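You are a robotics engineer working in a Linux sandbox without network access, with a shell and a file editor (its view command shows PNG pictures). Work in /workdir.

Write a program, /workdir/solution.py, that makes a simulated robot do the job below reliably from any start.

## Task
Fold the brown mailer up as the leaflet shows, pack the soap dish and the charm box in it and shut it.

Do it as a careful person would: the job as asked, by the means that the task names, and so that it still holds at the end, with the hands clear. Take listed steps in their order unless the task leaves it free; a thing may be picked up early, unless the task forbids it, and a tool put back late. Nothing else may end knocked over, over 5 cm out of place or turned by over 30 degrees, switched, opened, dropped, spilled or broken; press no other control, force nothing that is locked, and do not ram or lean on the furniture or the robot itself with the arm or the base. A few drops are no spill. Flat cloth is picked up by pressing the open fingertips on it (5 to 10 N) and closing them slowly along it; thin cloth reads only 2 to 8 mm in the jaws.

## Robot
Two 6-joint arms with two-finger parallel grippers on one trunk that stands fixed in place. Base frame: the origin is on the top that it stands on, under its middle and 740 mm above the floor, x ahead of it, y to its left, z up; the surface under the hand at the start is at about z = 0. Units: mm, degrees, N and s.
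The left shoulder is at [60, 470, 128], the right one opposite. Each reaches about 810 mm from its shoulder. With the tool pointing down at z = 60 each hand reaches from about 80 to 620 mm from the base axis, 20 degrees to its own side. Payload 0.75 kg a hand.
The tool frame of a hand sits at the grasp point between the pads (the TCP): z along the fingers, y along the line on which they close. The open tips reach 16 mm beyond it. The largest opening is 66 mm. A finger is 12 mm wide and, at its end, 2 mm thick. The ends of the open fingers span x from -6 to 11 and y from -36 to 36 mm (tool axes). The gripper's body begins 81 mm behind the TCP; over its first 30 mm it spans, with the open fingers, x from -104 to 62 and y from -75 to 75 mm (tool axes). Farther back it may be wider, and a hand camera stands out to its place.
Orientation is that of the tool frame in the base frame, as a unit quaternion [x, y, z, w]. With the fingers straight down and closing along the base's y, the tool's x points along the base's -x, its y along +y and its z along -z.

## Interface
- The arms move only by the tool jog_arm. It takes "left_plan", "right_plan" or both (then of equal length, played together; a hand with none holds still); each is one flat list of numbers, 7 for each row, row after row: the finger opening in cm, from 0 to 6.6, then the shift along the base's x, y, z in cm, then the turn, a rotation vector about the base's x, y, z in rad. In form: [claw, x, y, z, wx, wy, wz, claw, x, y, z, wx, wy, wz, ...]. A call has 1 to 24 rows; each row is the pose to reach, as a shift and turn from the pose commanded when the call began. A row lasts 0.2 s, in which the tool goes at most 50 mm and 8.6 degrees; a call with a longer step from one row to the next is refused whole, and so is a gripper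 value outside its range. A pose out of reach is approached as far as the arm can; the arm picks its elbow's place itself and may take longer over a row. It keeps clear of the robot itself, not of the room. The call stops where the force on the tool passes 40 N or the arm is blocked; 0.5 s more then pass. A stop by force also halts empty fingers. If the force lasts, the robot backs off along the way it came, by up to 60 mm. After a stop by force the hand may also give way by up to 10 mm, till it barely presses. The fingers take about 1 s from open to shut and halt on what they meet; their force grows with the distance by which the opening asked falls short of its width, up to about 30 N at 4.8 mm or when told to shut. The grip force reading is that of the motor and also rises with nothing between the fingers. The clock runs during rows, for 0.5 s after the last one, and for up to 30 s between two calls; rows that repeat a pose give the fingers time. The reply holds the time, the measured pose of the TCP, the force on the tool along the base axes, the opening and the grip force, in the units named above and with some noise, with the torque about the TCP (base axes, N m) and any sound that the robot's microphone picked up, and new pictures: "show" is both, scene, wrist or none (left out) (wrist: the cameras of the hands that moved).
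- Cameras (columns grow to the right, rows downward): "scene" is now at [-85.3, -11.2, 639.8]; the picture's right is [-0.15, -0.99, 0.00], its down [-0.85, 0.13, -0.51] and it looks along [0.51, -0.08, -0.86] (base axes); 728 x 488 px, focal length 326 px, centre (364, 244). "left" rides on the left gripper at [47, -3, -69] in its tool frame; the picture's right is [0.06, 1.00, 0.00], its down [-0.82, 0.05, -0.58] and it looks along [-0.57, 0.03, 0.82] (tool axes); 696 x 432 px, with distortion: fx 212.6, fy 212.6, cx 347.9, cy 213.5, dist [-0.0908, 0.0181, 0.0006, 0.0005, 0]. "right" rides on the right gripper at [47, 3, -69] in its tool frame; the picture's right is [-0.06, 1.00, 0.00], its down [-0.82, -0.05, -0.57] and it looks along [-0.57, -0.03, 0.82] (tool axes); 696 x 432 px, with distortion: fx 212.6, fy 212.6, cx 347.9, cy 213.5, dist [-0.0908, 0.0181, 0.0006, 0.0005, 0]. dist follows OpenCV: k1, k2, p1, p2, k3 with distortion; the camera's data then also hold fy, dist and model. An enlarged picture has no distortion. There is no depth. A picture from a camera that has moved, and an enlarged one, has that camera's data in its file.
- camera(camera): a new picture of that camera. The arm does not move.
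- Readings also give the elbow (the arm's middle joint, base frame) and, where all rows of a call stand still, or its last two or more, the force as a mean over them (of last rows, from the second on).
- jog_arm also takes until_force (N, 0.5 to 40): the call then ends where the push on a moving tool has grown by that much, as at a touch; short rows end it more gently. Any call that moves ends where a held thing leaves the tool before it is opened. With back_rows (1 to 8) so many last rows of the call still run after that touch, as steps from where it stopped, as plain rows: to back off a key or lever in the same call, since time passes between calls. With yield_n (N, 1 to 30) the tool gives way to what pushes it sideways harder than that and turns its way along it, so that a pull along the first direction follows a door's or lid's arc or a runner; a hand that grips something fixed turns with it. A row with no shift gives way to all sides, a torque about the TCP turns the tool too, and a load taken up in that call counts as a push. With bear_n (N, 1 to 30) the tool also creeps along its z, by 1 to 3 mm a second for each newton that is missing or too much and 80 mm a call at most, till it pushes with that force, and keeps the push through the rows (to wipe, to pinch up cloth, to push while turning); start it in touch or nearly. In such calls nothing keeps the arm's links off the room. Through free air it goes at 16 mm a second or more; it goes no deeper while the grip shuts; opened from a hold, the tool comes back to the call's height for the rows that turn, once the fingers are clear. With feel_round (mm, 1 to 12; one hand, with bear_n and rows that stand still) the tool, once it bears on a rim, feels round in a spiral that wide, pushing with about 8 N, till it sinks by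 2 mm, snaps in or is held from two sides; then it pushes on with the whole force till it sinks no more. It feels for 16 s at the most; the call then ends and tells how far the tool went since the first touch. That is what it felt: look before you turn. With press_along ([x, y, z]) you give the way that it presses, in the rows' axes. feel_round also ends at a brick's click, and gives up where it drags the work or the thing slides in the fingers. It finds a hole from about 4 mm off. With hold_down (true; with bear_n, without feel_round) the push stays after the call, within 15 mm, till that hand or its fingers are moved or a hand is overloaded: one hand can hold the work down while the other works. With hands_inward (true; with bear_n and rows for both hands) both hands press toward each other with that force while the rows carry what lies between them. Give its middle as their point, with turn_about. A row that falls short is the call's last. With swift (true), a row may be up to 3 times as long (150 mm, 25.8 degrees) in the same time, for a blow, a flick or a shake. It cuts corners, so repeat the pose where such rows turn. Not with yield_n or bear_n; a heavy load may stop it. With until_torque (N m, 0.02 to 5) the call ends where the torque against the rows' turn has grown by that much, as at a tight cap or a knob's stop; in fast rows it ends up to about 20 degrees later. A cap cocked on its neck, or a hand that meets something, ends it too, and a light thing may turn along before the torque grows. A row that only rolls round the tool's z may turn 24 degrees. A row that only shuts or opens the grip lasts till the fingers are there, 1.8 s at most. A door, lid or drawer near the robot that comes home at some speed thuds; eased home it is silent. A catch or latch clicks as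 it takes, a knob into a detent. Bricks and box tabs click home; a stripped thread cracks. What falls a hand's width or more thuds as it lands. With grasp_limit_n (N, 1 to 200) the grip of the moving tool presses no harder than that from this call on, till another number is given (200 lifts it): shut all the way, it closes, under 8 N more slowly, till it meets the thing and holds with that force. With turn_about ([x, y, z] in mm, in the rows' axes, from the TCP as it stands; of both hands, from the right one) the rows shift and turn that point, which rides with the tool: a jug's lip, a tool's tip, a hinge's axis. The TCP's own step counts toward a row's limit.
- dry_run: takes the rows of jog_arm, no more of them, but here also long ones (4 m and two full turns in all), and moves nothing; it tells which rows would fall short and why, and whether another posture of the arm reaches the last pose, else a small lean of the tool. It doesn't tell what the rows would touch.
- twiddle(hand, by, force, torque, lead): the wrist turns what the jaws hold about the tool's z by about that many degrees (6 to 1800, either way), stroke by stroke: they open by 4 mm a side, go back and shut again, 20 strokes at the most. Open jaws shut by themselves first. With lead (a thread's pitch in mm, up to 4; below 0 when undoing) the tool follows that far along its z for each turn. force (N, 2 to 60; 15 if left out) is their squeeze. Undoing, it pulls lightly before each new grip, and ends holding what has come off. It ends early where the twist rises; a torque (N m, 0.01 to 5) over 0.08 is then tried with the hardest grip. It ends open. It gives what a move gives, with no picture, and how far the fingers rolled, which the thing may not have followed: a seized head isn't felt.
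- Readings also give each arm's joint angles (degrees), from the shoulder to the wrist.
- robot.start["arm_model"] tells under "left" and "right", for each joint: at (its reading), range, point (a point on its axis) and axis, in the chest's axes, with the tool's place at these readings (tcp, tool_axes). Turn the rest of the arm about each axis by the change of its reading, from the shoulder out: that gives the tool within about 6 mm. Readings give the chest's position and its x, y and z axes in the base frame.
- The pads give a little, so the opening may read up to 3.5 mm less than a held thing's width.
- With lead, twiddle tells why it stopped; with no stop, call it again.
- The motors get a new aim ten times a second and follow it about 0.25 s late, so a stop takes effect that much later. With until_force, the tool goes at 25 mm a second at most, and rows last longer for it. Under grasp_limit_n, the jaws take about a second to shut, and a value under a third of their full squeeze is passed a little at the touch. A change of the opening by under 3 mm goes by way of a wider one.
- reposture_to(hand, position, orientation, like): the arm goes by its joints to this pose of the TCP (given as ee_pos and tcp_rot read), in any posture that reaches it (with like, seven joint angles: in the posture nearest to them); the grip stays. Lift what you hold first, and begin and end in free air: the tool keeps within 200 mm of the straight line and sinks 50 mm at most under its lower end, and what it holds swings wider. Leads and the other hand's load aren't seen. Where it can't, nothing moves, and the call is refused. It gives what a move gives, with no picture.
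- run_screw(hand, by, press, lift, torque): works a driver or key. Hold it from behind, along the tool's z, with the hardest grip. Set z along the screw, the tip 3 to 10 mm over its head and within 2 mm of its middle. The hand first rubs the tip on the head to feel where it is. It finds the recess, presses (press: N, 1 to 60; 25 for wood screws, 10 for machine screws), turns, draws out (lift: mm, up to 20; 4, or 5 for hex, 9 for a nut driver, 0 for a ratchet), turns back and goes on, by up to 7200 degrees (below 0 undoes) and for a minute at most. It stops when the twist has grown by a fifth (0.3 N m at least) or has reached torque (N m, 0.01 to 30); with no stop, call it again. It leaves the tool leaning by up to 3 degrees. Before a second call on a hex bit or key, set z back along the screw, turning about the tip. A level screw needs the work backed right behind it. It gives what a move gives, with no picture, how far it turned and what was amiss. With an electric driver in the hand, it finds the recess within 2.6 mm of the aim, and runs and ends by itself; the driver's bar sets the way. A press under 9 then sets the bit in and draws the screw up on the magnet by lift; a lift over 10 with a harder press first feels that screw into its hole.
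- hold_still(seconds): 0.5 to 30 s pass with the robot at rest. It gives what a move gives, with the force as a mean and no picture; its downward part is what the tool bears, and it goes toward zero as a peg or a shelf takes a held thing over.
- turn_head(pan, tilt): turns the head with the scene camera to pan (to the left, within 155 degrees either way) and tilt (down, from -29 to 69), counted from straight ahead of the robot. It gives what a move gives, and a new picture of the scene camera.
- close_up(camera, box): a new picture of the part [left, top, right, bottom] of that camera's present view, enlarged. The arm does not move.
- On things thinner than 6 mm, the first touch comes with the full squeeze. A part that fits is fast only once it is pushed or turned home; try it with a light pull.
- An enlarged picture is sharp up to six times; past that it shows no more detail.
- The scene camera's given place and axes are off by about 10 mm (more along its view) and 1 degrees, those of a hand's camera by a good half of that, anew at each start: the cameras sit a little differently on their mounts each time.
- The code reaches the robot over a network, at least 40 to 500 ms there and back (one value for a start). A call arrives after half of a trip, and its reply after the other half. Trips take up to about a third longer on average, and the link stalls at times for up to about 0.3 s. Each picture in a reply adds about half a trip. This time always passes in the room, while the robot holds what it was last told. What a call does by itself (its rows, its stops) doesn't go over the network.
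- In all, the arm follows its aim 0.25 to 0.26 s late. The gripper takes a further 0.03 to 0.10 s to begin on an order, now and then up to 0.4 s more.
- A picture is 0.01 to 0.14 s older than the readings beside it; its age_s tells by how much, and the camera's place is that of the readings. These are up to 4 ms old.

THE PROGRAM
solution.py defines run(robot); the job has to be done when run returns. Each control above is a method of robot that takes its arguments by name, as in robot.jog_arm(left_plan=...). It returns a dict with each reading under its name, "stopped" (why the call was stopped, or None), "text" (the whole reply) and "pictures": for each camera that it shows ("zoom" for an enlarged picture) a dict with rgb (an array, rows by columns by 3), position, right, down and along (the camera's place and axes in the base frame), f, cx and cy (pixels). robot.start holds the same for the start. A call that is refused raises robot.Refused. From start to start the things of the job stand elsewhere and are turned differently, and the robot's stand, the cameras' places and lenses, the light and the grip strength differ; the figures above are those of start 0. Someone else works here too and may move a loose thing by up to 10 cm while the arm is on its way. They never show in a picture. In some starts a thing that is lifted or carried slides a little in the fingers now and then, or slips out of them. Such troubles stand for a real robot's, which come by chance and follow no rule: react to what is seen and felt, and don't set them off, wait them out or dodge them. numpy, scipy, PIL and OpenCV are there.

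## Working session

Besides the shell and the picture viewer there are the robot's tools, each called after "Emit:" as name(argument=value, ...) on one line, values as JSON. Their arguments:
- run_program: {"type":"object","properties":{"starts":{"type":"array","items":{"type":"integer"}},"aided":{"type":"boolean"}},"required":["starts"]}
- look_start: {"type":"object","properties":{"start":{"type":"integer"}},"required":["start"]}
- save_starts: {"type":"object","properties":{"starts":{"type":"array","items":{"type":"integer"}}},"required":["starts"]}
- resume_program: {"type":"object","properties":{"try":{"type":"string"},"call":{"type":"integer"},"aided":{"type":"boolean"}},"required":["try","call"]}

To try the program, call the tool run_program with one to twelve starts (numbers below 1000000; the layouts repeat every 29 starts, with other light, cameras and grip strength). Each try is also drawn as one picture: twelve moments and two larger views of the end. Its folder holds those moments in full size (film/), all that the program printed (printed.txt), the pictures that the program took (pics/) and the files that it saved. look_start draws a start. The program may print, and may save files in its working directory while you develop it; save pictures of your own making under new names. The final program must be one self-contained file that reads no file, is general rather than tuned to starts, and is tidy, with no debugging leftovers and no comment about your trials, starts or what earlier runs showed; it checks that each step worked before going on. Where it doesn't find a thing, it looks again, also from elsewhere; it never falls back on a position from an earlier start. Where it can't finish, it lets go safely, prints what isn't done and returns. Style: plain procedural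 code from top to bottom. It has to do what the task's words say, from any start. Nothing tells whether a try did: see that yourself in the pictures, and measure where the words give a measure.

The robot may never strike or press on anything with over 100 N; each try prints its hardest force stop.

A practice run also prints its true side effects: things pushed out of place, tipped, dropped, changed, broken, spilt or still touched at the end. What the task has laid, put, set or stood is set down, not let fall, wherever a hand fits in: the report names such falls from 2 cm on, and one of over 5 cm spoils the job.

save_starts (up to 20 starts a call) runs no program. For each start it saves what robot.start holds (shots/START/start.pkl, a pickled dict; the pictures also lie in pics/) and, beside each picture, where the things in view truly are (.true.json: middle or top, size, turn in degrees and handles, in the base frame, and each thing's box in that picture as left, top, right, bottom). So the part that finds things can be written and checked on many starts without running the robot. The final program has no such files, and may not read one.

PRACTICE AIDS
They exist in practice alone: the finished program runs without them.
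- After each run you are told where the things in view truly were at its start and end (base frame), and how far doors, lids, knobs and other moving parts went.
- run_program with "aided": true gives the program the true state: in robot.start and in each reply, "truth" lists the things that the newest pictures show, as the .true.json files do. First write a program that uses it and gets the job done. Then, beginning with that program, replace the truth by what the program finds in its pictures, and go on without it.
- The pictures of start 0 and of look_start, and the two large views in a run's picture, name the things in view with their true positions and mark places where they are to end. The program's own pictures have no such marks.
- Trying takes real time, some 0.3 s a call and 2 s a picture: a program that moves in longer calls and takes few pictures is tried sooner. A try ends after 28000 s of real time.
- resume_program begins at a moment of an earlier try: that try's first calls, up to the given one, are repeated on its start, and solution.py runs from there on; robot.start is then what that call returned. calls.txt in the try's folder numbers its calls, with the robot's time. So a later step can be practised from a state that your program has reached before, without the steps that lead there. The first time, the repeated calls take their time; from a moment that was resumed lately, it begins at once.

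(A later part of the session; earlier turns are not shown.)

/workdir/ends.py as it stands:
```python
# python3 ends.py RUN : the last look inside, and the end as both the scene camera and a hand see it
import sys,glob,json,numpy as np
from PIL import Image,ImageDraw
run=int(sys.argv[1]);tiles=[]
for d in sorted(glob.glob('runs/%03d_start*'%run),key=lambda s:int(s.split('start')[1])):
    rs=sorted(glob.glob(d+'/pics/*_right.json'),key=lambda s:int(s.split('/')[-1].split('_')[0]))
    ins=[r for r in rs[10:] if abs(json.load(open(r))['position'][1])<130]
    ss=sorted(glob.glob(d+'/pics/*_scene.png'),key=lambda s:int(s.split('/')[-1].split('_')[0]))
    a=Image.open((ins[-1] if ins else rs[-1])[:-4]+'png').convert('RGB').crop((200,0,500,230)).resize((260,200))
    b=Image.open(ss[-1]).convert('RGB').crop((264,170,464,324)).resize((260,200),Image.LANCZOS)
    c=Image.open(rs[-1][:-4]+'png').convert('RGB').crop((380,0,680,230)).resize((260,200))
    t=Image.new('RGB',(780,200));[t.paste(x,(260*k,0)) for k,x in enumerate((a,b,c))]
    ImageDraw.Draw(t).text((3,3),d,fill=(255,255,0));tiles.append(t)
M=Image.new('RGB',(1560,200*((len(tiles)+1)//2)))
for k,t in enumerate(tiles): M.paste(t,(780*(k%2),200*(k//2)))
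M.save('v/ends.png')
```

View /workdir/v/ends.png

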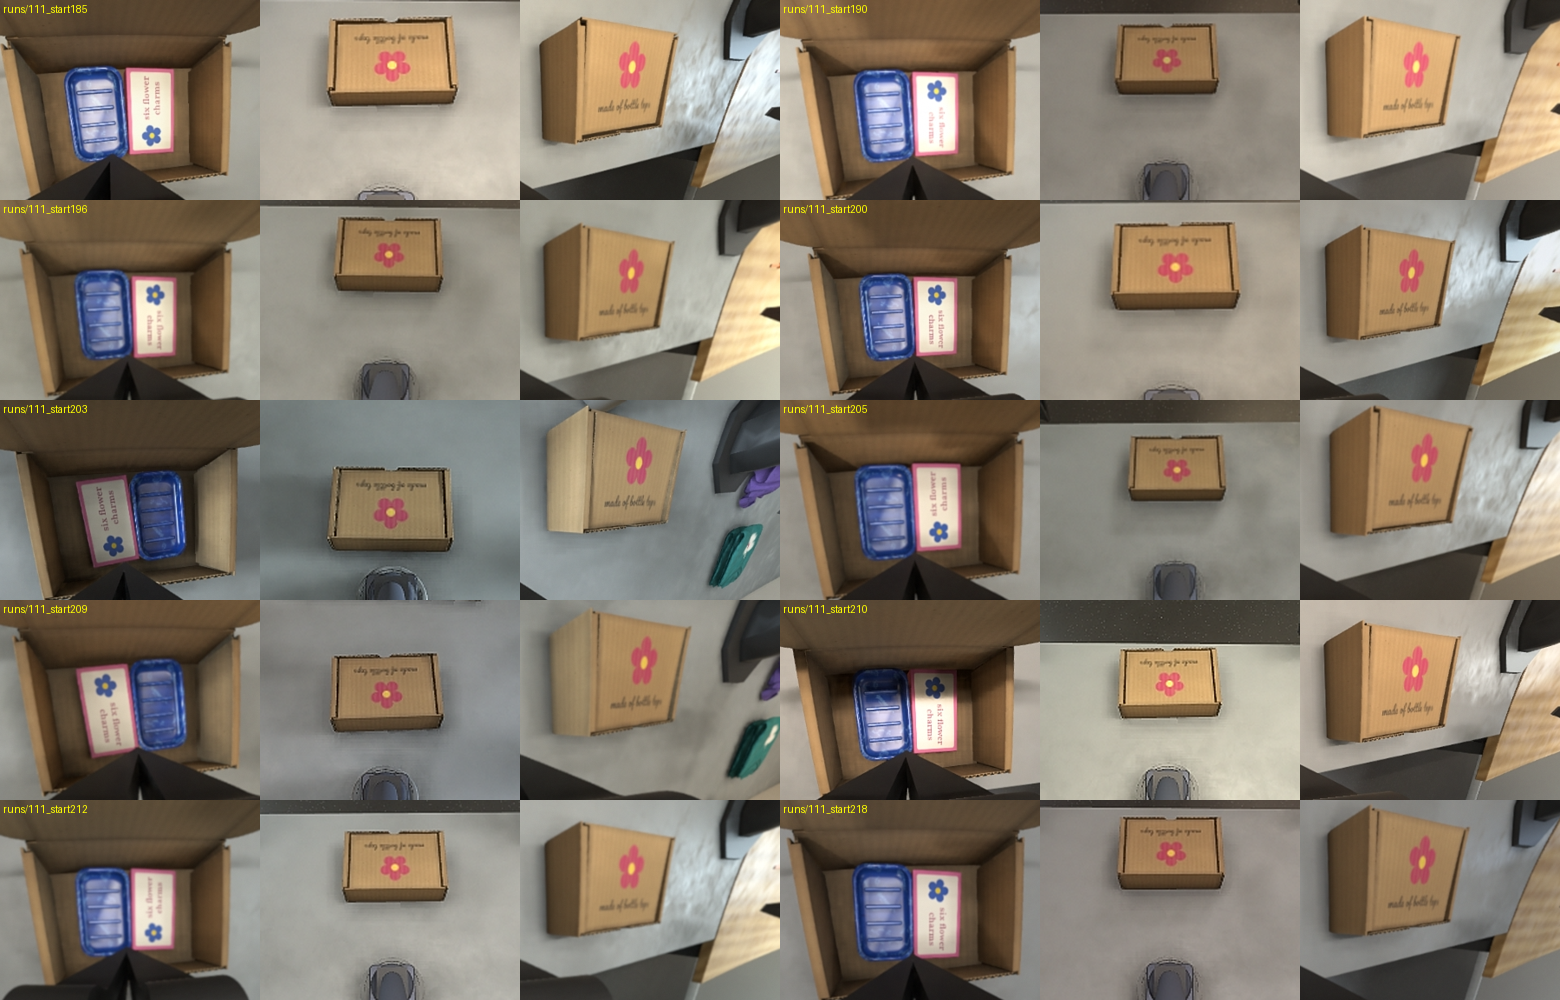

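```bash
cd /workdir && python3 ends.py 107 && for d in runs/10[4-7]_*; do echo "$d: $(tr '\n' '|' < $d/printed.txt)"; done | grep -v ": The mailer is folded, packed and shut.|$"; ls -d runs/10[4-7]_* | wc -l; sed -n 1,420p solution.py
```

```text
runs/104_start116: A step has to be done again: a flap could not be gripped.|A step has to be done again: the soap dish is not in the hand.|The mailer is folded, packed and shut.|
runs/105_start130: A step has to be done again: the soap dish is not in the hand.|The mailer is folded, packed and shut.|
runs/106_start140: A step has to be done again: a flap could not be gripped.|The mailer is folded, packed and shut.|
runs/106_start143: A step has to be done again: the charm box is not in the hand.|The mailer is folded, packed and shut.|
runs/107_start174: A step has to be done again: a hand was stopped.|A step has to be done again: the edge of a flap kept slipping off the finger.|A step has to be done again: the edge of a flap kept slipping off the finger.|A step has to be done again: the edge of a flap kept slipping off the finger.|A step has to be done again: the front wall slipped out.|A step has to be done again: the edge of a flap kept slipping off the finger.|Stopped, since it was not possible to raise the front wall. Not done: folding the mailer, packing the soap dish and the charm box, shutting the mailer.|
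35
"""Fold the brown mailer, pack the soap dish and the charm box in it, and shut it.

The flat blank serves as a target from which the errors of the arms and cameras are learnt. After that the hands work
in the mailer's own frame: y toward the lid, z up, and u outward to the side of the hand in question. Card springs back,
so each crease is bent too far and held for a while. After each step the mailer is looked at again.
Units: mm, degrees, N.
"""
import re
from contextlib import suppress

import numpy as np
import cv2
from scipy.ndimage import map_coordinates
from scipy.spatial import cKDTree
from scipy.spatial.transform import Rotation

HANDS = ('left', 'right')
SHOULDER = {'left': np.array([60., 470., 128.]), 'right': np.array([60., -470., 128.])}
STIFFNESS = np.array([43., 265., 227., 78., 37., 10.4])    # of the joints, N m/rad
WEIGHT = 9.5                                               # as much of a hand's weight as its motors leave uncarried
STICK = np.array([.26, .48, .45, .15, .15, .27])           # how far friction keeps the joints behind, degrees
DOWN = np.diag([-1., 1., -1.])
UP = np.array([0., 0., 1.])
TIP = np.array([2.5, 0., 16.])                             # from the TCP to the middle of the fingertips
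SPREAD = np.array([0., .515, 0.])                          # from there to a fingertip, for each mm of opening
S = {}                                                     # all that the program knows


class Trouble(Exception):
    """The job cannot go on."""


class Hitch(Exception):
    """A try at a step went wrong."""


# ---------------------------------------------------------------- arm model

def turn(x=0., y=0., z=0.):
    """Rotation matrix of a rotation vector in degrees."""
    return Rotation.from_rotvec(np.radians([x, y, z])).as_matrix()


def wrap(angle):
    return (angle + 180.) % 360. - 180.


def inverse(hand, p, R):
    """Joint angles that put the TCP at p, R."""
    w = p - 199.8 * R[:, 2] - SHOULDER[hand]
    r, d, upper = np.hypot(w[0], w[1]), np.linalg.norm(w), np.hypot(59.55, 300.)
    crank = np.arctan2(59.55, 300.)
    elbow = np.arccos(np.clip((d * d - upper ** 2 - 9e4) / (600. * upper), -1, 1)) + crank
    lift = np.arctan2(r, w[2]) - np.arccos(np.clip((upper ** 2 + d * d - 9e4) / (2 * upper * d), -1, 1)) - crank
    q = np.degrees([np.arctan2(w[1], w[0]), lift, elbow])
    Q = (turn(z=q[0]) @ turn(y=q[1] + q[2])).T @ R
    wrist = [np.arctan2(Q[1, 2], Q[0, 2]), np.arccos(np.clip(Q[2, 2], -1, 1)), np.arctan2(Q[2, 1], -Q[2, 0])]
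    return np.r_[q, np.degrees(wrist)]


def forward(hand, q):
    """Place and axes of the TCP, and the Jacobian there (m, rad)."""
    waist = turn(z=q[0])
    upper = waist @ turn(y=q[1])
    fore = upper @ turn(y=q[2])
    rolled = fore @ turn(z=q[3])
    R = rolled @ turn(y=q[4]) @ turn(z=q[5])
    shoulder = SHOULDER[hand]
    elbow = shoulder + upper @ [59.55, 0., 300.]
    wrist = elbow + 300. * fore[:, 2]
    p = wrist + 199.8 * R[:, 2]
    axes = np.array([waist[:, 2], waist[:, 1], waist[:, 1], fore[:, 2], rolled[:, 1], R[:, 2]])
    points = np.array([shoulder, shoulder, elbow, wrist, wrist, wrist])
    return p, R, np.vstack([np.cross(axes, p - points).T / 1000., axes.T])


def joints(hand):
    """Joint angles as the motors read them."""
    r = S['last']
    return inverse(hand, np.array(r[hand + '_ee_pos']), Rotation.from_quat(r[hand + '_tcp_rot']).as_matrix())


def true_pose(hand, q, errors):
    """Where the tool truly is. errors: of the six joints, of the shoulder's place, and of the camera's seat."""
    p, R, _ = forward(hand, q + errors[:6])
    return p + errors[6:9], R


def reading(hand):
    return true_pose(hand, joints(hand), S[hand]['errors'])


def axes_of(aim):
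    """Tool axes of an aim: rolled about the vertical, then swung away from it."""
    return turn(*aim['swing']) @ turn(z=aim['roll']) @ DOWN


def lever(aim):
    """From the TCP to the fingertip that the aim is about."""
    return axes_of(aim) @ (TIP + SPREAD * aim['finger'] * aim['grip'])


def swing_and_roll(R, guess):
    """The swing and the roll, nearest to a guess, that give these tool axes."""
    axis = np.cross([0., 0., -1.], R[:, 2])
    swing = np.degrees(axis / max(np.linalg.norm(axis), 1e-9) * np.arccos(np.clip(-R[2, 2], -1, 1)))
    flat = turn(*-swing) @ R @ DOWN
    return swing, guess + wrap(np.degrees(np.arctan2(flat[1, 0], flat[0, 0])) - guess)


def adopt(hand):
    """Take the measured pose as the aim."""
    (p, R), q, arm = reading(hand), joints(hand), S[hand]
    swing, roll = swing_and_roll(R, q[0] - q[5] - q[3] * np.cos(np.radians(q[4])))
    grip = arm['aim']['grip'] if 'aim' in arm else min(66., S['last'][hand + '_width'])
    arm.update(aim=dict(at=p + R @ TIP, swing=swing, roll=roll, grip=grip, finger=0, push=np.zeros(3), shut=0), q=q,
               way=np.zeros(6))


def sag(hand, q):
    """How far the joints give way under the hand's weight."""
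    _, R, J = forward(hand, q)
    return np.degrees(J.T @ np.r_[-UP, np.cross(.165 * R[:, 2], UP)] * WEIGHT / STIFFNESS) + S[hand]['bias']


def resync(hand):
    """After a stop, the robot holds the measured pose: reckon which command that takes."""
    q = joints(hand)
    S[hand].update(sent=forward(hand, q - sag(hand, q))[:2], anchored=False)


def anchor(hand):
    """In free air, make the pose that the robot holds exactly the one that the rows are counted from."""
    p, R = S[hand]['sent']
    try:
        S['last'] = S['robot'].reposture_to(hand=hand, position=p.tolist(),
                                            orientation=Rotation.from_matrix(R).as_quat().tolist(),
                                            like=S['last'][hand + '_joint angles'])
        S[hand]['anchored'] = True
    except S['robot'].Refused:
        print(f'The {hand} arm goes on by its readings.')


def joints_for(hand, aim):
    errors = S[hand]['errors']
    return inverse(hand, aim['at'] - lever(aim) - errors[6:9], axes_of(aim)) - errors[:6]


def command(hand, aim):
    """The pose to command so that the soft, sticky joints come to the aim and push as asked."""
    arm, q = S[hand], joints_for(hand, aim)
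    arm['way'] = np.clip(arm['way'] + wrap(q - arm['q']) / .15, -1, 1)
    arm['q'] = q
    torque = forward(hand, q)[2].T @ np.r_[aim['push'], np.cross(lever(aim) / 1000., aim['push'])]
    return forward(hand, q - sag(hand, q) + STICK * arm['way'] + np.degrees(torque / STIFFNESS))[:2]


def plan_of(hand, rows, lead_in):
    """Rows of (place, axes, opening) as the robot takes them, after so many rows that lead up to the first."""
    p0, R0 = S[hand]['sent']
    plan = np.array([[grip / 10, *(p - p0) / 10, *Rotation.from_matrix(R @ R0.T).as_rotvec()] for p, R, grip in rows])
    ahead = [plan[0] * ([1] + 6 * [(k + 1) / (lead_in + 1)]) for k in range(lead_in)]
    return np.vstack(ahead + [plan]).ravel().tolist()


def break_off(why):
    """Give up a move, and go on from where the hands are."""
    for hand in HANDS:
        resync(hand)
        adopt(hand)
    raise Hitch(why)


def send(rows):
    """Play rows for both hands. The rest is taken up again after a slip, or after a row that falls a little short."""
    lead_in = slips = 0
    while rows['left']:
        count = 24 - lead_in
        plans = {hand + '_plan': plan_of(hand, rows[hand][:count], lead_in) for hand in HANDS}
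        try:
            reply = S['last'] = S['robot'].jog_arm(**plans)
        except S['robot'].Refused:
            break_off('a move was refused')
        S['clicks'] += reply['text'].count('click')
        slip = re.search(r'in row (\d+).*left the tool', reply['text'])
        short = re.findall(r'(left|right) hand out of reach.*?row (\d+):.*?short by ([\d.]+) mm', reply['text'])
        if slip and slips < 6:
            count, lead_in, slips = max(int(slip[1]) - lead_in - 1, 0), 3, slips + 1
            for hand in HANDS:
                resync(hand)
        elif reply['stopped'] or any(float(gap) > 20 for _, _, gap in short):
            break_off('a hand was stopped')
        else:
            count, lead_in = min([count] + [max(int(row) - lead_in, 1) for _, row, _ in short]), len(short)
            for hand in HANDS:
                S[hand]['sent'] = rows[hand][:count][-1][:2]
            for hand, _, _ in short:
                S[hand]['anchored'] = False
                if not S[hand]['aim']['push'].any():
                    resync(hand)
        rows = {hand: rows[hand][count:] for hand in HANDS}


def move(paths, step=30., wait=0):
    """Move along lists of aims, one list a hand, played side by side. step is in mm a row."""
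    rows = {hand: [] for hand in HANDS}
    for k in range(max(len(path) for path in paths.values())):
        legs, count = {}, 1
        for hand in HANDS:
            old = dict(S[hand]['aim'])
            new = {**old, **(paths[hand][k] if k < len(paths.get(hand, ())) else {})}
            shift = lever({**old, 'finger': new['finger']}) - lever(old)
            old.update(at=old['at'] + shift, finger=new['finger'])
            if k >= len(paths.get(hand, ())) or 'at' not in paths[hand][k]:
                new['at'] = old['at']
            angle = np.linalg.norm(new['swing'] - old['swing']) + abs(new['roll'] - old['roll'])
            count = max(count, np.linalg.norm(new['at'] - old['at']) / step, angle / 6.,
                        np.linalg.norm(new['push'] - old['push']) / 3., abs(new['grip'] - old['grip']) / 12.)
            legs[hand] = old, new
        count = int(np.ceil(count))
        for hand, (old, new) in legs.items():
            for i in range(1, count + 1):
                aim = {key: old[key] + (new[key] - old[key]) * i / count for key in new}
                rows[hand].append((*command(hand, aim), 0. if new['shut'] else aim['grip']))
            S[hand]['aim'] = new
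    for hand in HANDS:
        rows[hand] += rows[hand][-1:] * wait
    send(rows)


def settle(*hands, within=1.2):
    """Bring hands that are in free air closer to their aims, by learning how their joints sag here."""
    for _ in range(2):
        off = [hand for hand in hands if np.linalg.norm(miss(hand)) > within]
        for hand in off:
            arm = S[hand]
            error = np.clip(wrap(joints(hand) - arm['q']), -1.5, 1.5)
            arm['bias'] = arm['bias'] + error
            arm['way'] = np.where(abs(error) > .08, -np.sign(error), arm['way'])
        if off:
            move({hand: [{}] for hand in off}, wait=1)


def miss(hand):
    """From the aim to where the aimed fingertip is."""
    (p, R), now = reading(hand), S[hand]['aim']
    return p + R @ (TIP + SPREAD * now['finger'] * now['grip']) - now['at']


# ---------------------------------------------------------------- aims in the mailer's frame

def side(hand):
    """+1 for the hand on the mailer's +x side, -1 for the other."""
    return 1 if (turn(z=S['yaw'])[1, 0] > 0) == (hand == 'left') else -1


def side_axes(hand):
    """Columns: outward to this hand's side, toward the lid, up."""
    return turn(z=S['yaw']) * [side(hand), 1, 1]


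def aim(hand, at=None, lean=None, mount=None, grip=None, finger=None, push=None, axes=None, shut=None):
    """An aim in the hand's side axes, from the middle of the mailer's floor.

    lean: degrees that the hand leans outward and toward the lid. mount: the way that the tool's -x points,
    0 inward, 90 to the lid, -90 to the front. finger: +1 or -1 to aim with the finger that lies toward the lid
    or the front at mount 0 (inward or outward at mount -90), 0 for the middle. push: the force to exert.
    """
    M, out = side_axes(hand), {}
    handed = side(hand)
    if at is not None:
        out['at'] = S['centre'] + M @ at
    if lean is not None:
        out['swing'] = np.cross([0., 0., 1.], M @ [lean[0], lean[1], 0.])
    natural = -90. if hand == 'left' else 90.
    if axes is not None:
        z, x = -M @ axes[0], -M @ axes[1]
        out['swing'], out['roll'] = swing_and_roll(np.c_[x, np.cross(z, x), z], natural / 2)
    if mount is not None:
        out['roll'] = natural + wrap(S['yaw'] + 90. + 90. * handed - natural) - handed * mount
    if grip is not None:
        out['grip'] = float(grip)
    if finger is not None:
        out['finger'] = -handed * finger
    if push is not None:
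        out['push'] = M @ push
    if shut is not None:
        out['shut'] = shut
    return out


def fingertip(hand):
    """Where the readings put the aimed fingertip, in the hand's side axes."""
    p, R = reading(hand)
    offset = TIP + SPREAD * S[hand]['aim']['finger'] * S['last'][hand + '_width']
    return side_axes(hand).T @ (p + R @ offset - S['centre'])


# ---------------------------------------------------------------- pictures

CARD = 3.
EAR = [(85., 60.), (133., 60.), (137.6, 64.5), (137.6, 98.3), (112.5, 111.8), (87., 113.6)]
SIDE = [(85., 58.2), (148.3, 58.2), (149.3, 53.8), (211.5, 50.4), (211.5, 40.5), (214.6, 38.5), (214.6, 20.8),
        (211.5, 18.8)]
LID = [(85., 116.), (78., 116.), (78., 118.7), (86., 119.8), (93.5, 123.5), (102., 130.3), (110., 139.), (119., 151.5),
       (127., 164.8), (127., 201.), (78., 218.), (78., 224.5), (72.5, 227.), (72.5, 257.5), (70., 267.5),
       (62.5, 275.), (52.5, 277.5), (0., 277.5)]
HALF = ([(0., -105.), (6., -106.5), (9.5, -110.), (11., -116.), (85., -116.)] + [(x, -y) for x, y in EAR[::-1] + SIDE]
        + SIDE[::-1] + EAR + LID)
SLOT = np.array([(79.5, 17.9), (84.3, 17.9), (84.3, 41.5), (79.5, 41.5)])


def outline_lines():
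    """Points along the flat blank's edges, and the outward normal at each."""
    shapes = [np.array(HALF + [(-x, y) for x, y in HALF[-2:0:-1]])]
    shapes += [(SLOT * [a, b])[::-a * b] for a in (1, -1) for b in (1, -1)]
    points, normals = [], []
    for shape in shapes:
        for a, b in zip(shape, np.roll(shape, -1, 0)):
            count = int(np.linalg.norm(b - a) * 2) + 1
            points += list(np.linspace(a, b, 2 * count + 1)[1::2])
            normals += [np.array([b[1] - a[1], a[0] - b[0]]) / np.linalg.norm(b - a)] * count
    return cKDTree(points), np.array(normals)


OUTLINE, NORMALS = outline_lines()
NEAREST = OUTLINE.query(np.mgrid[-400:400, -400:400].transpose(1, 2, 0))[1]


def off_outline(points):
    """Signed distance of points in the mailer's frame from the flat blank's outline; negative inside."""
    cell = np.clip(np.rint(points).astype(int) + 400, 0, 799)
    k = NEAREST[cell[..., 0], cell[..., 1]]
    gap = points - OUTLINE.data[k]
    across, whole = np.sum(gap * NORMALS[k], -1), np.linalg.norm(gap, axis=-1)
    return np.where(whole > abs(across) + 1.5, np.sign(across) * whole, across)


def view_of(picture):
    """Place and axes (right, down, along) that a picture's camera is said to have."""
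    axes = np.array([picture['right'], picture['down'], picture['along']], float).T
    return np.array(picture['position'], float), Rotation.from_matrix(axes).as_matrix()


def lens(picture):
    K = np.array([[picture['f'], 0, picture['cx']], [0, picture.get('fy', picture['f']), picture['cy']], [0, 0, 1.]])
    return K, np.array(picture.get('dist', np.zeros(5)), float)


def rays(picture, pixels):
    """Directions, in the camera's axes, in which pixels look."""
    if len(pixels) == 0:
        return np.zeros((0, 3))
    flat = cv2.undistortPoints(np.array(pixels, float).reshape(-1, 1, 2), *lens(picture)).reshape(-1, 2)
    return np.c_[flat, np.ones(len(flat))]


def project(picture, view, points):
    local = (np.reshape(points, (-1, 3)) - view[0]) @ view[1]
    local[:, 2] = np.maximum(local[:, 2], 1.)
    return cv2.projectPoints(local, np.zeros(3), np.zeros(3), *lens(picture))[0].reshape(-1, 2)


def on_level(view, directions, z):
    """Where rays meet the level plane at height z."""
    d = directions @ view[1].T
    return view[0] + d * ((z - view[0][2]) / np.minimum(d[:, 2], -.02))[:, None]


def grey_gains(rgb):
    """Gains that turn the table, the coolest of the large light areas, into a middle grey."""
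    light = cv2.blur(rgb, (5, 5)).reshape(-1, 3).astype(float)
    light = light[light.min(1) > .65 * np.percentile(light.min(1), 90)]
    order = np.argsort(light[:, 0] / light[:, 2])
    return np.float32(165 / np.median(light[order[len(order) // 10:len(order) * 2 // 5]], 0))


def card_mask(rgb):
    """Pixels of the colour of brown card."""
    r, g, b = np.moveaxis(cv2.GaussianBlur(rgb.astype(np.float32), (0, 0), .8), 2, 0)
    return (r - b > .19 * r) & (r > 70) & (g - b > .35 * (r - b)) & (g - b < .85 * (r - b))


def card_edges(rgb):
    """Points on the edges of brown card, to a part of a pixel, but none along the robot's dark parts."""
    warm = cv2.GaussianBlur(rgb[..., 0].astype(np.float32) - rgb[..., 2], (0, 0), .9)
    gx, gy = cv2.Scharr(warm, cv2.CV_32F, 1, 0) / 32, cv2.Scharr(warm, cv2.CV_32F, 0, 1) / 32
    size = np.hypot(gx, gy)
    dark = cv2.morphologyEx(np.uint8(rgb.max(2) < 80), cv2.MORPH_OPEN, np.ones((7, 7)))
    v, u = np.nonzero((size > 5) & (cv2.dilate(dark, np.ones((9, 9))) == 0))
    at, inward = np.c_[u, v], np.c_[gx[v, u], gy[v, u]] / size[v, u, None]

    def sample(image, k):
        return map_coordinates(image, (at + k * inward).T[::-1], order=1)
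    before, peak, after = sample(size, -1), size[v, u], sample(size, 1)
    card = np.float32(card_mask(rgb))
    keep = (peak >= before) & (peak > after) & (sample(card, 2.5) > .9) & (sample(card, -2.5) < .6)
    shift = (after - before) / np.maximum(4 * peak - 2 * before - 2 * after, 1e-6)
    return (at + shift[:, None] * inward)[keep]


def to_mailer(points, pose):
    """Base-frame points in the frame of a mailer that lies at pose (x, y, yaw)."""
    return (points - [pose[0], pose[1], 0.]) @ turn(z=pose[2])


def nudged(view, change):
    """A camera's view shifted (mm) and turned (degrees) along its own axes."""
    return view[0] + view[1] @ change[:3], view[1] @ turn(*change[3:6])


def outline_misses(directions, view, pose):
    """How far the edge points are seen from the blank's outline, as angles in thousandths."""
    points = on_level(view, directions, CARD)
    reach = np.linalg.norm(points - view[0], axis=1)
    return 1000 * off_outline(to_mailer(points, pose)[:, :2]) / reach * np.sqrt(np.minimum(view[0][2] / reach * 1.5, 1))


def robust_fit(misses, start, spread, scales):
    """Least squares that ignores misses far over the scale, with a prior of this spread about zero."""
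```

View /workdir/v/ends.png

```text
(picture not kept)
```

```bash
cd /workdir && sed -n 421,900p solution.py
```

```text
    x = np.array(start, float)
    for scale in scales:
        for _ in range(4):
            r = misses(x)
            J = np.array([misses(x + 1e-7 * s * e) - r for s, e in zip(spread, np.eye(len(x)))]).T / 1e-7
            w = 1 / (1 + (r / scale) ** 2) ** 2 / scale ** 2 / 4
            H = (J.T * w) @ J + np.eye(len(x))
            x -= spread * np.linalg.solve(H, (J.T * w) @ r + x / spread)
    return x


# ---------------------------------------------------------------- finding the blank, and the arms' errors

def picture_of(camera):
    """A new picture, with the camera's colour cast taken out."""
    picture = S['robot'].camera(camera=camera)['pictures'][camera]
    gains = S.setdefault(camera + ' gains', grey_gains(picture['rgb']))
    return {**picture, 'rgb': picture['rgb'] * gains}


def from_above(picture, view, image, z, middle, cells, cell):
    """An image of the picture's size, laid on the level z: rows run along y and columns along x."""
    x, y = np.meshgrid(*[m + (np.arange(cells) - cells // 2) * cell for m in middle])
    points = np.c_[x.ravel(), y.ravel(), np.full(x.size, z)]
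    pixels = np.float32(project(picture, view, points))
    local = (points - view[0]) @ view[1]
    pixels[np.hypot(local[:, 0], local[:, 1]) > 2 * local[:, 2]] = -9
    return cv2.remap(image, pixels.reshape(cells, cells, 2), None, cv2.INTER_LINEAR)


def rough_pose(picture, view):
    """The pose, anywhere between the arms, at which the flat blank best covers the brown of a picture."""
    middle, reach, half, cell = np.array([170., 0.]), 260, 75, 4.
    cells = 2 * (half + int(reach / cell)) + 1
    brown = np.float32(card_mask(picture['rgb']))
    seen = from_above(picture, view, brown - (picture['rgb'].min(2) > 90) * (1 - brown), CARD, middle, cells, cell)
    grid = np.dstack(np.meshgrid(*[(np.arange(2 * half + 1) - half) * cell] * 2))
    best = (-np.inf,)
    for yaw in range(-180, 180, 3):
        off = off_outline(grid @ turn(z=yaw)[:2, :2])
        match = cv2.matchTemplate(seen, np.float32((off < 0) * 2. - (off < 30)), cv2.TM_CCORR)
        row, column = np.unravel_index(match.argmax(), match.shape)
        best = max(best, (match.max(), *(middle + (np.array([column, row]) - len(match) // 2) * cell), yaw))
    return np.array(best[1:])


def edge_rays(picture, view, pose, within):
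    """Rays to those edges of card that lie near the blank's outline."""
    directions = rays(picture, card_edges(picture['rgb']))
    near = abs(off_outline(to_mailer(on_level(view, directions, CARD), pose)[:, :2])) < within
    return directions[near][::max(1, near.sum() // 300)]


def blank_in(picture):
    """The flat blank's pose and the scene camera's error, or None."""
    view = view_of(picture)
    rough = rough_pose(picture, view)
    directions = edge_rays(picture, view, rough, 20)
    if len(directions) < 150:
        return None

    def misses(x):
        return outline_misses(directions, nudged(view, x), rough + x[6:])
    x = robust_fit(misses, np.zeros(9), np.array([8, 8, 14, 1, 1, 1, 30, 30, 10.]), (20, 10, 5, 3, 2))
    return (rough + x[6:], x[:6]) if np.mean(abs(misses(x)) < 4) > .6 else None


def seat_of(hand):
    """Where the hand's camera is said to sit, in the tool's frame."""
    start = S['robot'].start
    p, R = np.array(start[hand + '_ee_pos']), Rotation.from_quat(start[hand + '_tcp_rot']).as_matrix()
    place, axes = view_of(start['pictures'][hand])
    return R.T @ (place - p), R.T @ axes


def joints_in(hand, picture):
    """Joint angles at which a hand's picture was taken."""
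    (place, axes), seat = view_of(picture), S[hand]['seat']
    return inverse(hand, place - axes @ seat[1].T @ seat[0], axes @ seat[1].T)


def hand_view(hand, q, errors):
    (p, R), seat = true_pose(hand, q, errors), nudged(S[hand]['seat'], errors[9:])
    return p + R @ seat[0], R @ seat[1]


def look(camera):
    """A new picture, and where its camera truly is."""
    picture = picture_of(camera)
    if camera == 'scene':
        return picture, nudged(view_of(picture), S['scene error'])
    return picture, hand_view(camera, joints_in(camera, picture), S[camera]['errors'])


def tip_marks(pictures):
    """For both open fingers, the column of the tip's innermost corner and the row of its topmost one."""
    bright = cv2.resize(np.max([p['rgb'].max(2) for p in pictures], 0)[140:230], None, fx=4, fy=4)
    dark = cv2.morphologyEx(np.uint8(bright < .58 * np.median(bright[:, 1240:1540])), cv2.MORPH_OPEN, np.ones((3, 3)))
    marks = []
    for first, inner in ((920, np.max), (1400, np.min)):
        rows, columns = np.nonzero(dark[:, first:first + 460])
        marks += [(inner(columns) + first - 1.5) / 4, (rows.min() - 1.5) / 4 + 140] if len(rows) else [np.nan] * 2
    return np.array(marks)


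def arm_errors(hand, pictures, pose):
    """Fit an arm's errors to its camera's pictures of the flat blank and of its own fingertips."""
    spread = np.array([2., 2, 2, 2, 2, 3, 20, 20, 2, 4, 4, 4, .7, .7, .7])
    corners = np.array([TIP + [x, y, 0.] for y in (-34., 34.) for x in (-4.9, 4.9)])
    marks, views, errors = tip_marks(pictures), [], np.zeros(15)

    def misses(x):
        tips = project(pictures[0], nudged(S[hand]['seat'], x[9:]), corners)[range(4), [0, 1, 0, 1]] - marks
        tips = np.nan_to_num([(tips[0] + tips[2]) / 2, tips[1], tips[3]])
        return np.concatenate([np.repeat(tips, 50)]
                              + [outline_misses(d, hand_view(hand, q, x), pose) for q, d in views])
    for picture in pictures:
        q = joints_in(hand, picture)
        views.append((q, edge_rays(picture, hand_view(hand, q, errors), pose, 15 if views else 60)))
        errors = robust_fit(misses, errors, spread, (20, 8) if views[1:] else (120, 60, 30, 15, 8))
    errors = robust_fit(misses, errors, spread, (5, 3))
    return errors, np.mean(abs(misses(errors)) < 6)


def set_frame(pose):
    S['centre'], S['yaw'] = np.array([pose[0], pose[1], 0.]), pose[2]


def pose_now():
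    return np.array([*S['centre'][:2], S['yaw']])


def find_blank():
    """Find the flat blank with the scene camera, turning the head if need be."""
    for pan, tilt in ((0, 66), (-20, 66), (20, 66), (0, 52)):
        S['robot'].turn_head(pan=pan, tilt=tilt)
        picture = picture_of('scene')
        found = blank_in(picture)
        if found:
            return picture, found[0]
    raise Trouble('the flat mailer was not found')


def survey():
    """Find the blank, and learn from pictures of it how far the arms and cameras are off."""
    set_frame((210., 0., 90.))
    move({hand: [aim(hand, (220, 0, 200), (0, 0), 0, 66, 0)] for hand in HANDS}, step=40)
    for _ in range(3):
        scene, pose = find_blank()
        set_frame((210., np.clip(pose[1], -70, 70), 90.))
        pictures = {hand: [] for hand in HANDS}
        for at, lean, mount in (((200, 0, 190), (0, 0), 0), ((150, 60, 90), (25, 0), -70), ((130, 80, 65), (20, 25), 0),
                                ((150, 0, 110), (10, 0), 0), ((130, -70, 80), (10, -10), 70),
                                ((115, 0, 60), (40, 0), 0)):
            move({hand: [aim(hand, at, lean, mount)] for hand in HANDS}, step=40, wait=2)
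            for hand in HANDS:
                pictures[hand].append(picture_of(hand))
        fits = {hand: arm_errors(hand, pictures[hand], pose) for hand in HANDS}
        if min(share for _, share in fits.values()) > .75:
            break
        move({hand: [aim(hand, (220, 0, 200), (0, 0), 0)] for hand in HANDS}, step=40)
    else:
        raise Trouble('the hand cameras could not be matched to the mailer')
    shift = np.r_[np.mean([errors[6:8] for errors, _ in fits.values()], 0), 0.]
    for hand in HANDS:
        S[hand]['errors'] = fits[hand][0] - np.r_[np.zeros(6), shift, np.zeros(6)]
        adopt(hand)
    view, error = view_of(scene), blank_in(scene)[1]
    S['scene error'] = error - np.r_[shift @ view[1], 0., 0., 0.]
    set_frame(pose - shift)


def prepare(robot):
    S.update(robot=robot, last=robot.start, clicks=0, angles=dict.fromkeys(PANELS, 0.))
    for hand in HANDS:
        S[hand] = dict(errors=np.zeros(15), seat=seat_of(hand), bias=np.zeros(6))
        adopt(hand)
        resync(hand)
        anchor(hand)


def table_edge():
    """How far ahead the table reaches."""
    picture, view = look('scene')
    level = from_above(picture, view, picture['rgb'].max(2), 0., (350., 0.), 151, 3.)
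    light = np.percentile(level, 70, axis=0)
    drop = light[:-4] - np.maximum(light[4:], np.roll(light, -14)[:-4])
    k = np.argmax(np.convolve(drop[:-12], [1, 1, 1], 'same'))
    return 350. + 3 * (k + 2 - 75) if drop[k] > 25 and light[k + 4] < 135 else np.inf


# ---------------------------------------------------------------- following the mailer as it is folded

def mirrored(half):
    return list(half) + [(-x, y) for x, y in half[::-1]]


def panel_table():
    """For each panel of the blank: the panel it hangs on, a point of its hinge, the way out from it, its outline."""
    panels = {'front': ('floor', (0, -56.5), (0, -1), mirrored(HALF[:5] + [(85., -56.5)])),
              'back': ('floor', (0, 56.5), (0, 1), mirrored([(85., 56.5), (85., 116.)])),
              'lid': ('back', (0, 115.6), (0, 1), mirrored([(78., 115.), (78., 224.6)])),
              'tuck': ('lid', (0, 224.6), (0, 1), mirrored([(72.5, 224.)] + LID[13:]))}
    for s in (1, -1):
        inner = [(154., 53.6)] + SIDE[3:]
        for name, parent, hinge, outline in (
                ('wing', 'lid', 76.4, LID[2:11]), ('back ear', 'back', 85., EAR + [(85., 113.6)]),
                ('front ear', 'front', 85., [(x, -y) for x, y in EAR + [(85., 113.6)]]),
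                ('outer', 'floor', 88.3, [(87., 58.2), (148., 58.2), (148., -58.2), (87., -58.2)]),
                ('top', ('outer', s), 147.3, [(147., 53.8), (155., 53.8), (155., -53.8), (147., -53.8)]),
                ('inner', ('top', s), 154.2, inner + [(x, -y) for x, y in inner[::-1]])):
            panels[name, s] = parent, (s * hinge, 0), (s, 0), np.array(outline) * [s, 1]
    return panels


PANELS = panel_table()
FLOOR = np.array(mirrored([(88.3, -56.5), (88.3, 56.5)]))


def faces(angles):
    """Both faces of every panel, as polygons in the mailer's frame, with the creases at these angles."""
    frames, outlines = {'floor': (np.eye(3), 1.6 * UP)}, {'floor': FLOOR}
    for name, (parent, hinge, out, outline) in PANELS.items():
        (R, p), bend, hinge = frames[parent], turn(*angles[name] * np.cross([*out, 0.], UP)), np.array([*hinge, 0.])
        frames[name], outlines[name] = (R @ bend, p + R @ (hinge - bend @ hinge)), np.array(outline)
    return [outlines[name] @ R.T[:2] + p + z * R[:, 2] for name, (R, p) in frames.items() for z in (-1.4, 1.4)]


def sighting(camera):
    """A new picture without its distortion: where it shows card, and how far each pixel can be trusted."""
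    picture, view = look(camera)
    K, dist = lens(picture)
    rgb = cv2.GaussianBlur(cv2.undistort(picture['rgb'], K, dist), (0, 0), .5)
    sight = dict(view=view, K=K, card=card_mask(rgb))
    tint = 1 - rgb[..., 2] / (rgb[..., 0] + 1.)
    sure = sight['card'] & (shadow(sight, pose_now(), faces(S['angles']), 1) > .5)
    warm = tint > (.7 * np.median(tint[sure]) if sure.sum() > 300 else .2)
    card = sight['card'] & warm
    dark = cv2.morphologyEx(np.uint8((rgb.max(2) < 90) & ~card), cv2.MORPH_OPEN, np.ones((3, 3)))
    v, u = np.indices(card.shape)
    fingers = (camera != 'scene') & (abs(u - 355) < 1.6 * (v - 140))
    doubt = cv2.dilate(np.float32(dark * (.3 + .7 * (fingers | warm))), np.ones((5, 5)))
    return {**sight, 'card': np.float32(card), 'valid': 1 - doubt}


def shadow(sight, pose, polygons, shrink):
    """The mailer's silhouette in a picture, made smaller by this factor."""
    height, width = (int(size // shrink) for size in sight['card'].shape)
    place, axes = sight['view']
    local = (np.vstack(polygons) @ turn(z=pose[2]).T + [pose[0], pose[1], 0.] - place) @ axes
    local[:, 2] = np.maximum(local[:, 2], 10.)
    pixels = np.int32(np.rint(16 * (((local / local[:, 2:] @ sight['K'].T)[:, :2] + .5) * 2 / shrink - .5)))
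    image, first = np.zeros((2 * height, 2 * width), np.uint8), 0
    for polygon in polygons:
        cv2.fillPoly(image, [pixels[first:first + len(polygon)]], 255, shift=4)
        first += len(polygon)
    return np.float32(cv2.resize(image, (width, height), interpolation=cv2.INTER_AREA)) / 255


def shrunk(sight, key, shrink):
    if (key, shrink) not in sight:
        height, width = (size // shrink for size in sight[key].shape)
        sight[key, shrink] = cv2.resize(sight[key][:height * shrink, :width * shrink], (width, height),
                                        interpolation=cv2.INTER_AREA)
    return sight[key, shrink]


def differences(sights, pose, polygons, shrink):
    return [(shadow(sight, pose, polygons, shrink) - shrunk(sight, 'card', shrink)) * shrunk(sight, 'valid', shrink)
            for sight in sights]


def mismatch(sights, pose, polygons, shrink):
    """The number of pixels in which the silhouette and the pictures disagree."""
    return sum(abs(d).sum() for d in differences(sights, pose, polygons, shrink)) * shrink ** 2


def fit_mailer(sights, pose, angles, loose, reach):
    """The pose, within reach, and the crease angles that fit the pictures. loose: how far creases may be off."""
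    names, polygons = [name for name in PANELS if angles[name] or name in loose], faces(angles)
    steps = [np.array([x, y, yaw]) for x in range(-120, 121, 20) for y in range(-reach, reach + 1, 20)
             for yaw in range(-30, 31, 10)]
    pose = pose + min(steps, key=lambda step: mismatch(sights[:1], pose + step, polygons, 4) + 3 * abs(step).sum())
    for name in loose:
        if loose[name] > 20:
            angles = min(({**angles, name: angle} for angle in [angles[name], *range(0, 111, 10)]),
                         key=lambda bent: mismatch(sights, pose, faces(bent), 4) + 3 * abs(bent[name] - angles[name]))
    spread = np.array([20., 20., 10.] + [loose.get(name, 3.) for name in names])
    prior = np.r_[pose, [angles[name] for name in names]]

    def misses(x, shrink):
        bent = faces({**angles, **dict(zip(names, x[3:]))})
        return np.concatenate([cv2.GaussianBlur(d, (0, 0), 1.5).ravel() for d in differences(sights, x, bent, shrink)])
    x = prior.copy()
    for shrink in (8, 8, 4, 4, 4, 2, 2, 2, 1, 1):
        r, nudges = misses(x, shrink), shrink * np.r_[1., 1., .5, np.full(len(names), 1.5)]
        J = np.array([(misses(x + d, shrink) - misses(x - d, shrink)) / 2 / d.sum() for d in np.diag(nudges)])
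        w = .5 / shrink / (1 + (r / .4) ** 2) ** 2
        x -= np.linalg.solve((J * w) @ J.T + np.diag(spread ** -2), (J * w) @ r + (x - prior) / spread ** 2)
    return x[:3], {**angles, **dict(zip(names, x[3:]))}


def beside(at, lean, grip):
    """Take both hands to like places on their sides of the mailer, or on the robot's sides if the mailer lies askew."""
    pose = pose_now()
    if abs(wrap(pose[2] - 90)) > 45:
        set_frame((max(pose[0], 170.), pose[1] / 2, 90.))
    paths = {hand: [aim(hand, at, lean, -90, grip, 0, (0, 0, 0), shut=0)] for hand in HANDS}
    set_frame(pose)
    for hand in HANDS:
        S[hand]['bias'] = np.zeros(6)
    move(paths, step=40, wait=1)


def stand_clear(height=125.):
    """Take both hands off to the sides, where their cameras see the mailer."""
    beside((225, -45, height), (24, -14), 0)
    for hand in HANDS:
        if not S[hand]['anchored']:
            anchor(hand)


def uncovered(sight, pose, angles):
    """The share of the mailer's silhouette in which a picture shows no card."""
    area = shadow(sight, pose, faces(angles), 2) * shrunk(sight, 'valid', 2)
    return 1 - (area * shrunk(sight, 'card', 2)).sum() / (area.sum() + 1)


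def locate(hoped=None):
    """Look at the mailer and bring its pose and creases up to date. hoped: the angles that a step was to give."""
    guesses = [S['angles']] + ([{**S['angles'], **hoped}] if hoped else [])
    loose = {'front': 6, 'back': 6, 'lid': 3, **dict.fromkeys(hoped or (), 30)}
    for height, reach in (125., 120), (180., 360), (125., 360), (230., 360):
        if not attempt(stand_clear, height):
            continue
        sights = [sighting(camera) for camera in ('scene',) + HANDS]
        poses = [pose_now()] + ([rough_pose(*look('scene'))] if max(S['angles'].values()) < 35 else [])
        pose, angles = min((fit_mailer(sights, pose, guess, loose, reach) for pose in poses for guess in guesses),
                           key=lambda fit: mismatch(sights, fit[0], faces(fit[1]), 2))
        bare = [uncovered(sight, pose, angles) for sight in sights]
        if min(bare[0], np.mean(bare)) < .35:
            set_frame(pose)
        if np.mean(bare) < .35:
            S['angles'].update({name: angles[name] for name in loose})
            return
    raise Trouble('the mailer was lost from sight')


# ---------------------------------------------------------------- finding the two things

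WARES = {'soap dish': np.array([90., 56.]), 'charm box': np.array([85., 50.])}
TOPS = {'soap dish': 6., 'charm box': 17.}                 # the height at which a finger meets their middles


def ware_mask(name, rgb):
    """Pixels of the dish's blue, or of the box's pink."""
    r, g, b = np.moveaxis(cv2.GaussianBlur(np.float32(rgb), (0, 0), .7), 2, 0)
    if name == 'soap dish':
        return (b > 1.3 * r + 8) & (g > .95 * r) & (b > 1.2 * g)
    return (r > 1.12 * g + 6) & (b - g > -.25 * (r - g)) & (r > b + 8)


def ware_in(name, picture, view, z=0.):
    """Middle (x, y) and direction of the length of a thing that lies flat at height z, or None."""
    mask = cv2.morphologyEx(np.uint8(ware_mask(name, picture['rgb'])), cv2.MORPH_CLOSE, np.ones((7, 7)))
    found = []
    for contour in cv2.findContours(mask, cv2.RETR_EXTERNAL, cv2.CHAIN_APPROX_NONE)[0]:
        if len(contour) < 30:
            continue
        points = on_level(view, rays(picture, contour), z + 11)[:, :2]
        middle, size, yaw = cv2.minAreaRect(np.float32(points))
        off = abs(np.sort(size)[::-1] - WARES[name] - 5).max()
        if off < 17 and -150 < middle[0] < 430 and abs(middle[1]) < 580:
            found.append((off, *middle, yaw + 90 * (size[0] < size[1])))
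    return np.array(min(found)[1:]) if found else None


# ---------------------------------------------------------------- folding

BENCH = np.array([235., 0., 90.])                          # where both hands reach all round the mailer
CLOSE_BENCH = np.array([180., 0., 90.])                    # the same on a deep table, with things at its back
ROOM = 380.                                                # how far ahead such a table is taken to be free


def other(hand):
    return HANDS[1 - HANDS.index(hand)]


def polar(angle):
    return np.array([np.cos(np.radians(angle)), np.sin(np.radians(angle))])


def go(hand, *aims, step=30., wait=0):
    """Move one hand through aims, each given as the keywords of aim."""
    move({hand: [aim(hand, **one) for one in aims]}, step, wait)


def dwell(seconds):
    """Give a crease time to set."""
    S['last'] = S['robot'].hold_still(seconds=seconds)


def gripping(hand):
    """Whether the shut fingers have card between them."""
    return 1 < S['last'][hand + '_width'] < 6


def close_on_card(hand):
    go(hand, dict(grip=0, push=(0, 0, 0)), wait=3)
    if not gripping(hand):
        raise Hitch('a flap could not be gripped')


def hold(hand, u, y, lean, mount=0, push=12., over=70.):
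    """Press the shut fingers on the card, to keep the mailer in its place."""
    go(hand, dict(at=(u, y, over), lean=lean, mount=mount, grip=0, finger=0), dict(at=(u, y, 14)), step=40)
    go(hand, dict(at=(u, y, 5)), dict(push=(0, 0, -push)), step=5)


def unhold(hand, by=(0, 0, 65)):
    at = fingertip(hand)
    go(hand, dict(push=(0, 0, 0)), dict(at=at + 15 * UP), dict(at=at + by))


def stroke(start, end, u, y):
    """Press a fingertip of each hand on the card, at (u, y) in a frame, and move the frame from pose to pose."""
    def lean(hand):
        """Less outward near the shoulder, where the arm is cramped."""
        return np.clip((np.linalg.norm((aim(hand, (u, y, 0))['at'] - SHOULDER[hand])[:2]) - 170) / 5, 10, 25), 0
    set_frame(start)
    move({hand: [aim(hand, (u + 32, y, 70), lean(hand), -90, 0, 0), aim(hand, (u, y, 13))] for hand in HANDS}, step=40)
    move({hand: [aim(hand, (u, y, 4.5), push=(0, 0, -5))] for hand in HANDS}, step=5)
    paths = {hand: [] for hand in HANDS}
    for pose in np.linspace(start, end, 5)[1:]:
        set_frame(pose)
        for hand in HANDS:
            there = aim(hand, (u, y, 4.5), lean(hand), -90)
            way = there['at'] - S[hand]['aim']['at']
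            paths[hand].append({**there, 'push': 1.5 * way / max(np.linalg.norm(way), 3) - 5 * UP})
    move(paths, step=12)
    move({hand: [aim(hand, push=(0, 0, 0)), aim(hand, (u + 12, y, 30)), aim(hand, (190, -20, 80))] for hand in HANDS})


def slide(goal):
    """Drag the blank to a pose."""
    for _ in range(4):
        start = pose_now()
        change = np.r_[goal[:2] - start[:2], wrap(goal[2] - start[2])]
        if np.hypot(*change[:2]) < 7 and abs(change[2]) < 3:
            return
        stroke(start, start + change, 128, -8)
        locate()
    if np.hypot(*(goal - pose_now())[:2]) > 35 or abs(wrap(goal[2] - S['yaw'])) > 12:
        raise Hitch('the mailer did not slide along')


def turning_pose(start):
    """The blank's pose after one more stroke toward a lid that points to the robot, within the room at hand."""
    change = np.clip(wrap(90 - start[2]), -55, 55) * (abs(start[1]) < 70)
    ahead = max((OUTLINE.data @ turn(z=start[2] + part * change)[0, :2]).max() for part in np.linspace(0, 1, 8))
    return np.array([min(ROOM - ahead, CLOSE_BENCH[0]), 0., start[2] + change])


def turn_round():
    """Turn the flat blank round if its lid points away from the robot."""
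    for _ in range(8):
        start = pose_now()
        if abs(wrap(90 - start[2])) < 45:
            return
        goal = turning_pose(start)
        make_room(goal)
        half = (goal[2] - start[2]) / 2
        stroke(np.r_[start[:2] + 20 * polar(start[2] + 90), 90 - half],
               np.r_[goal[:2] + 20 * polar(goal[2] + 90), 90 + half], 95, 0)
        set_frame(np.r_[goal[:2], 90 + wrap(goal[2] - 90)])
        locate()
    raise Trouble('the flat mailer could not be turned round')


def flap_at(hinge, out, mount, length):
```

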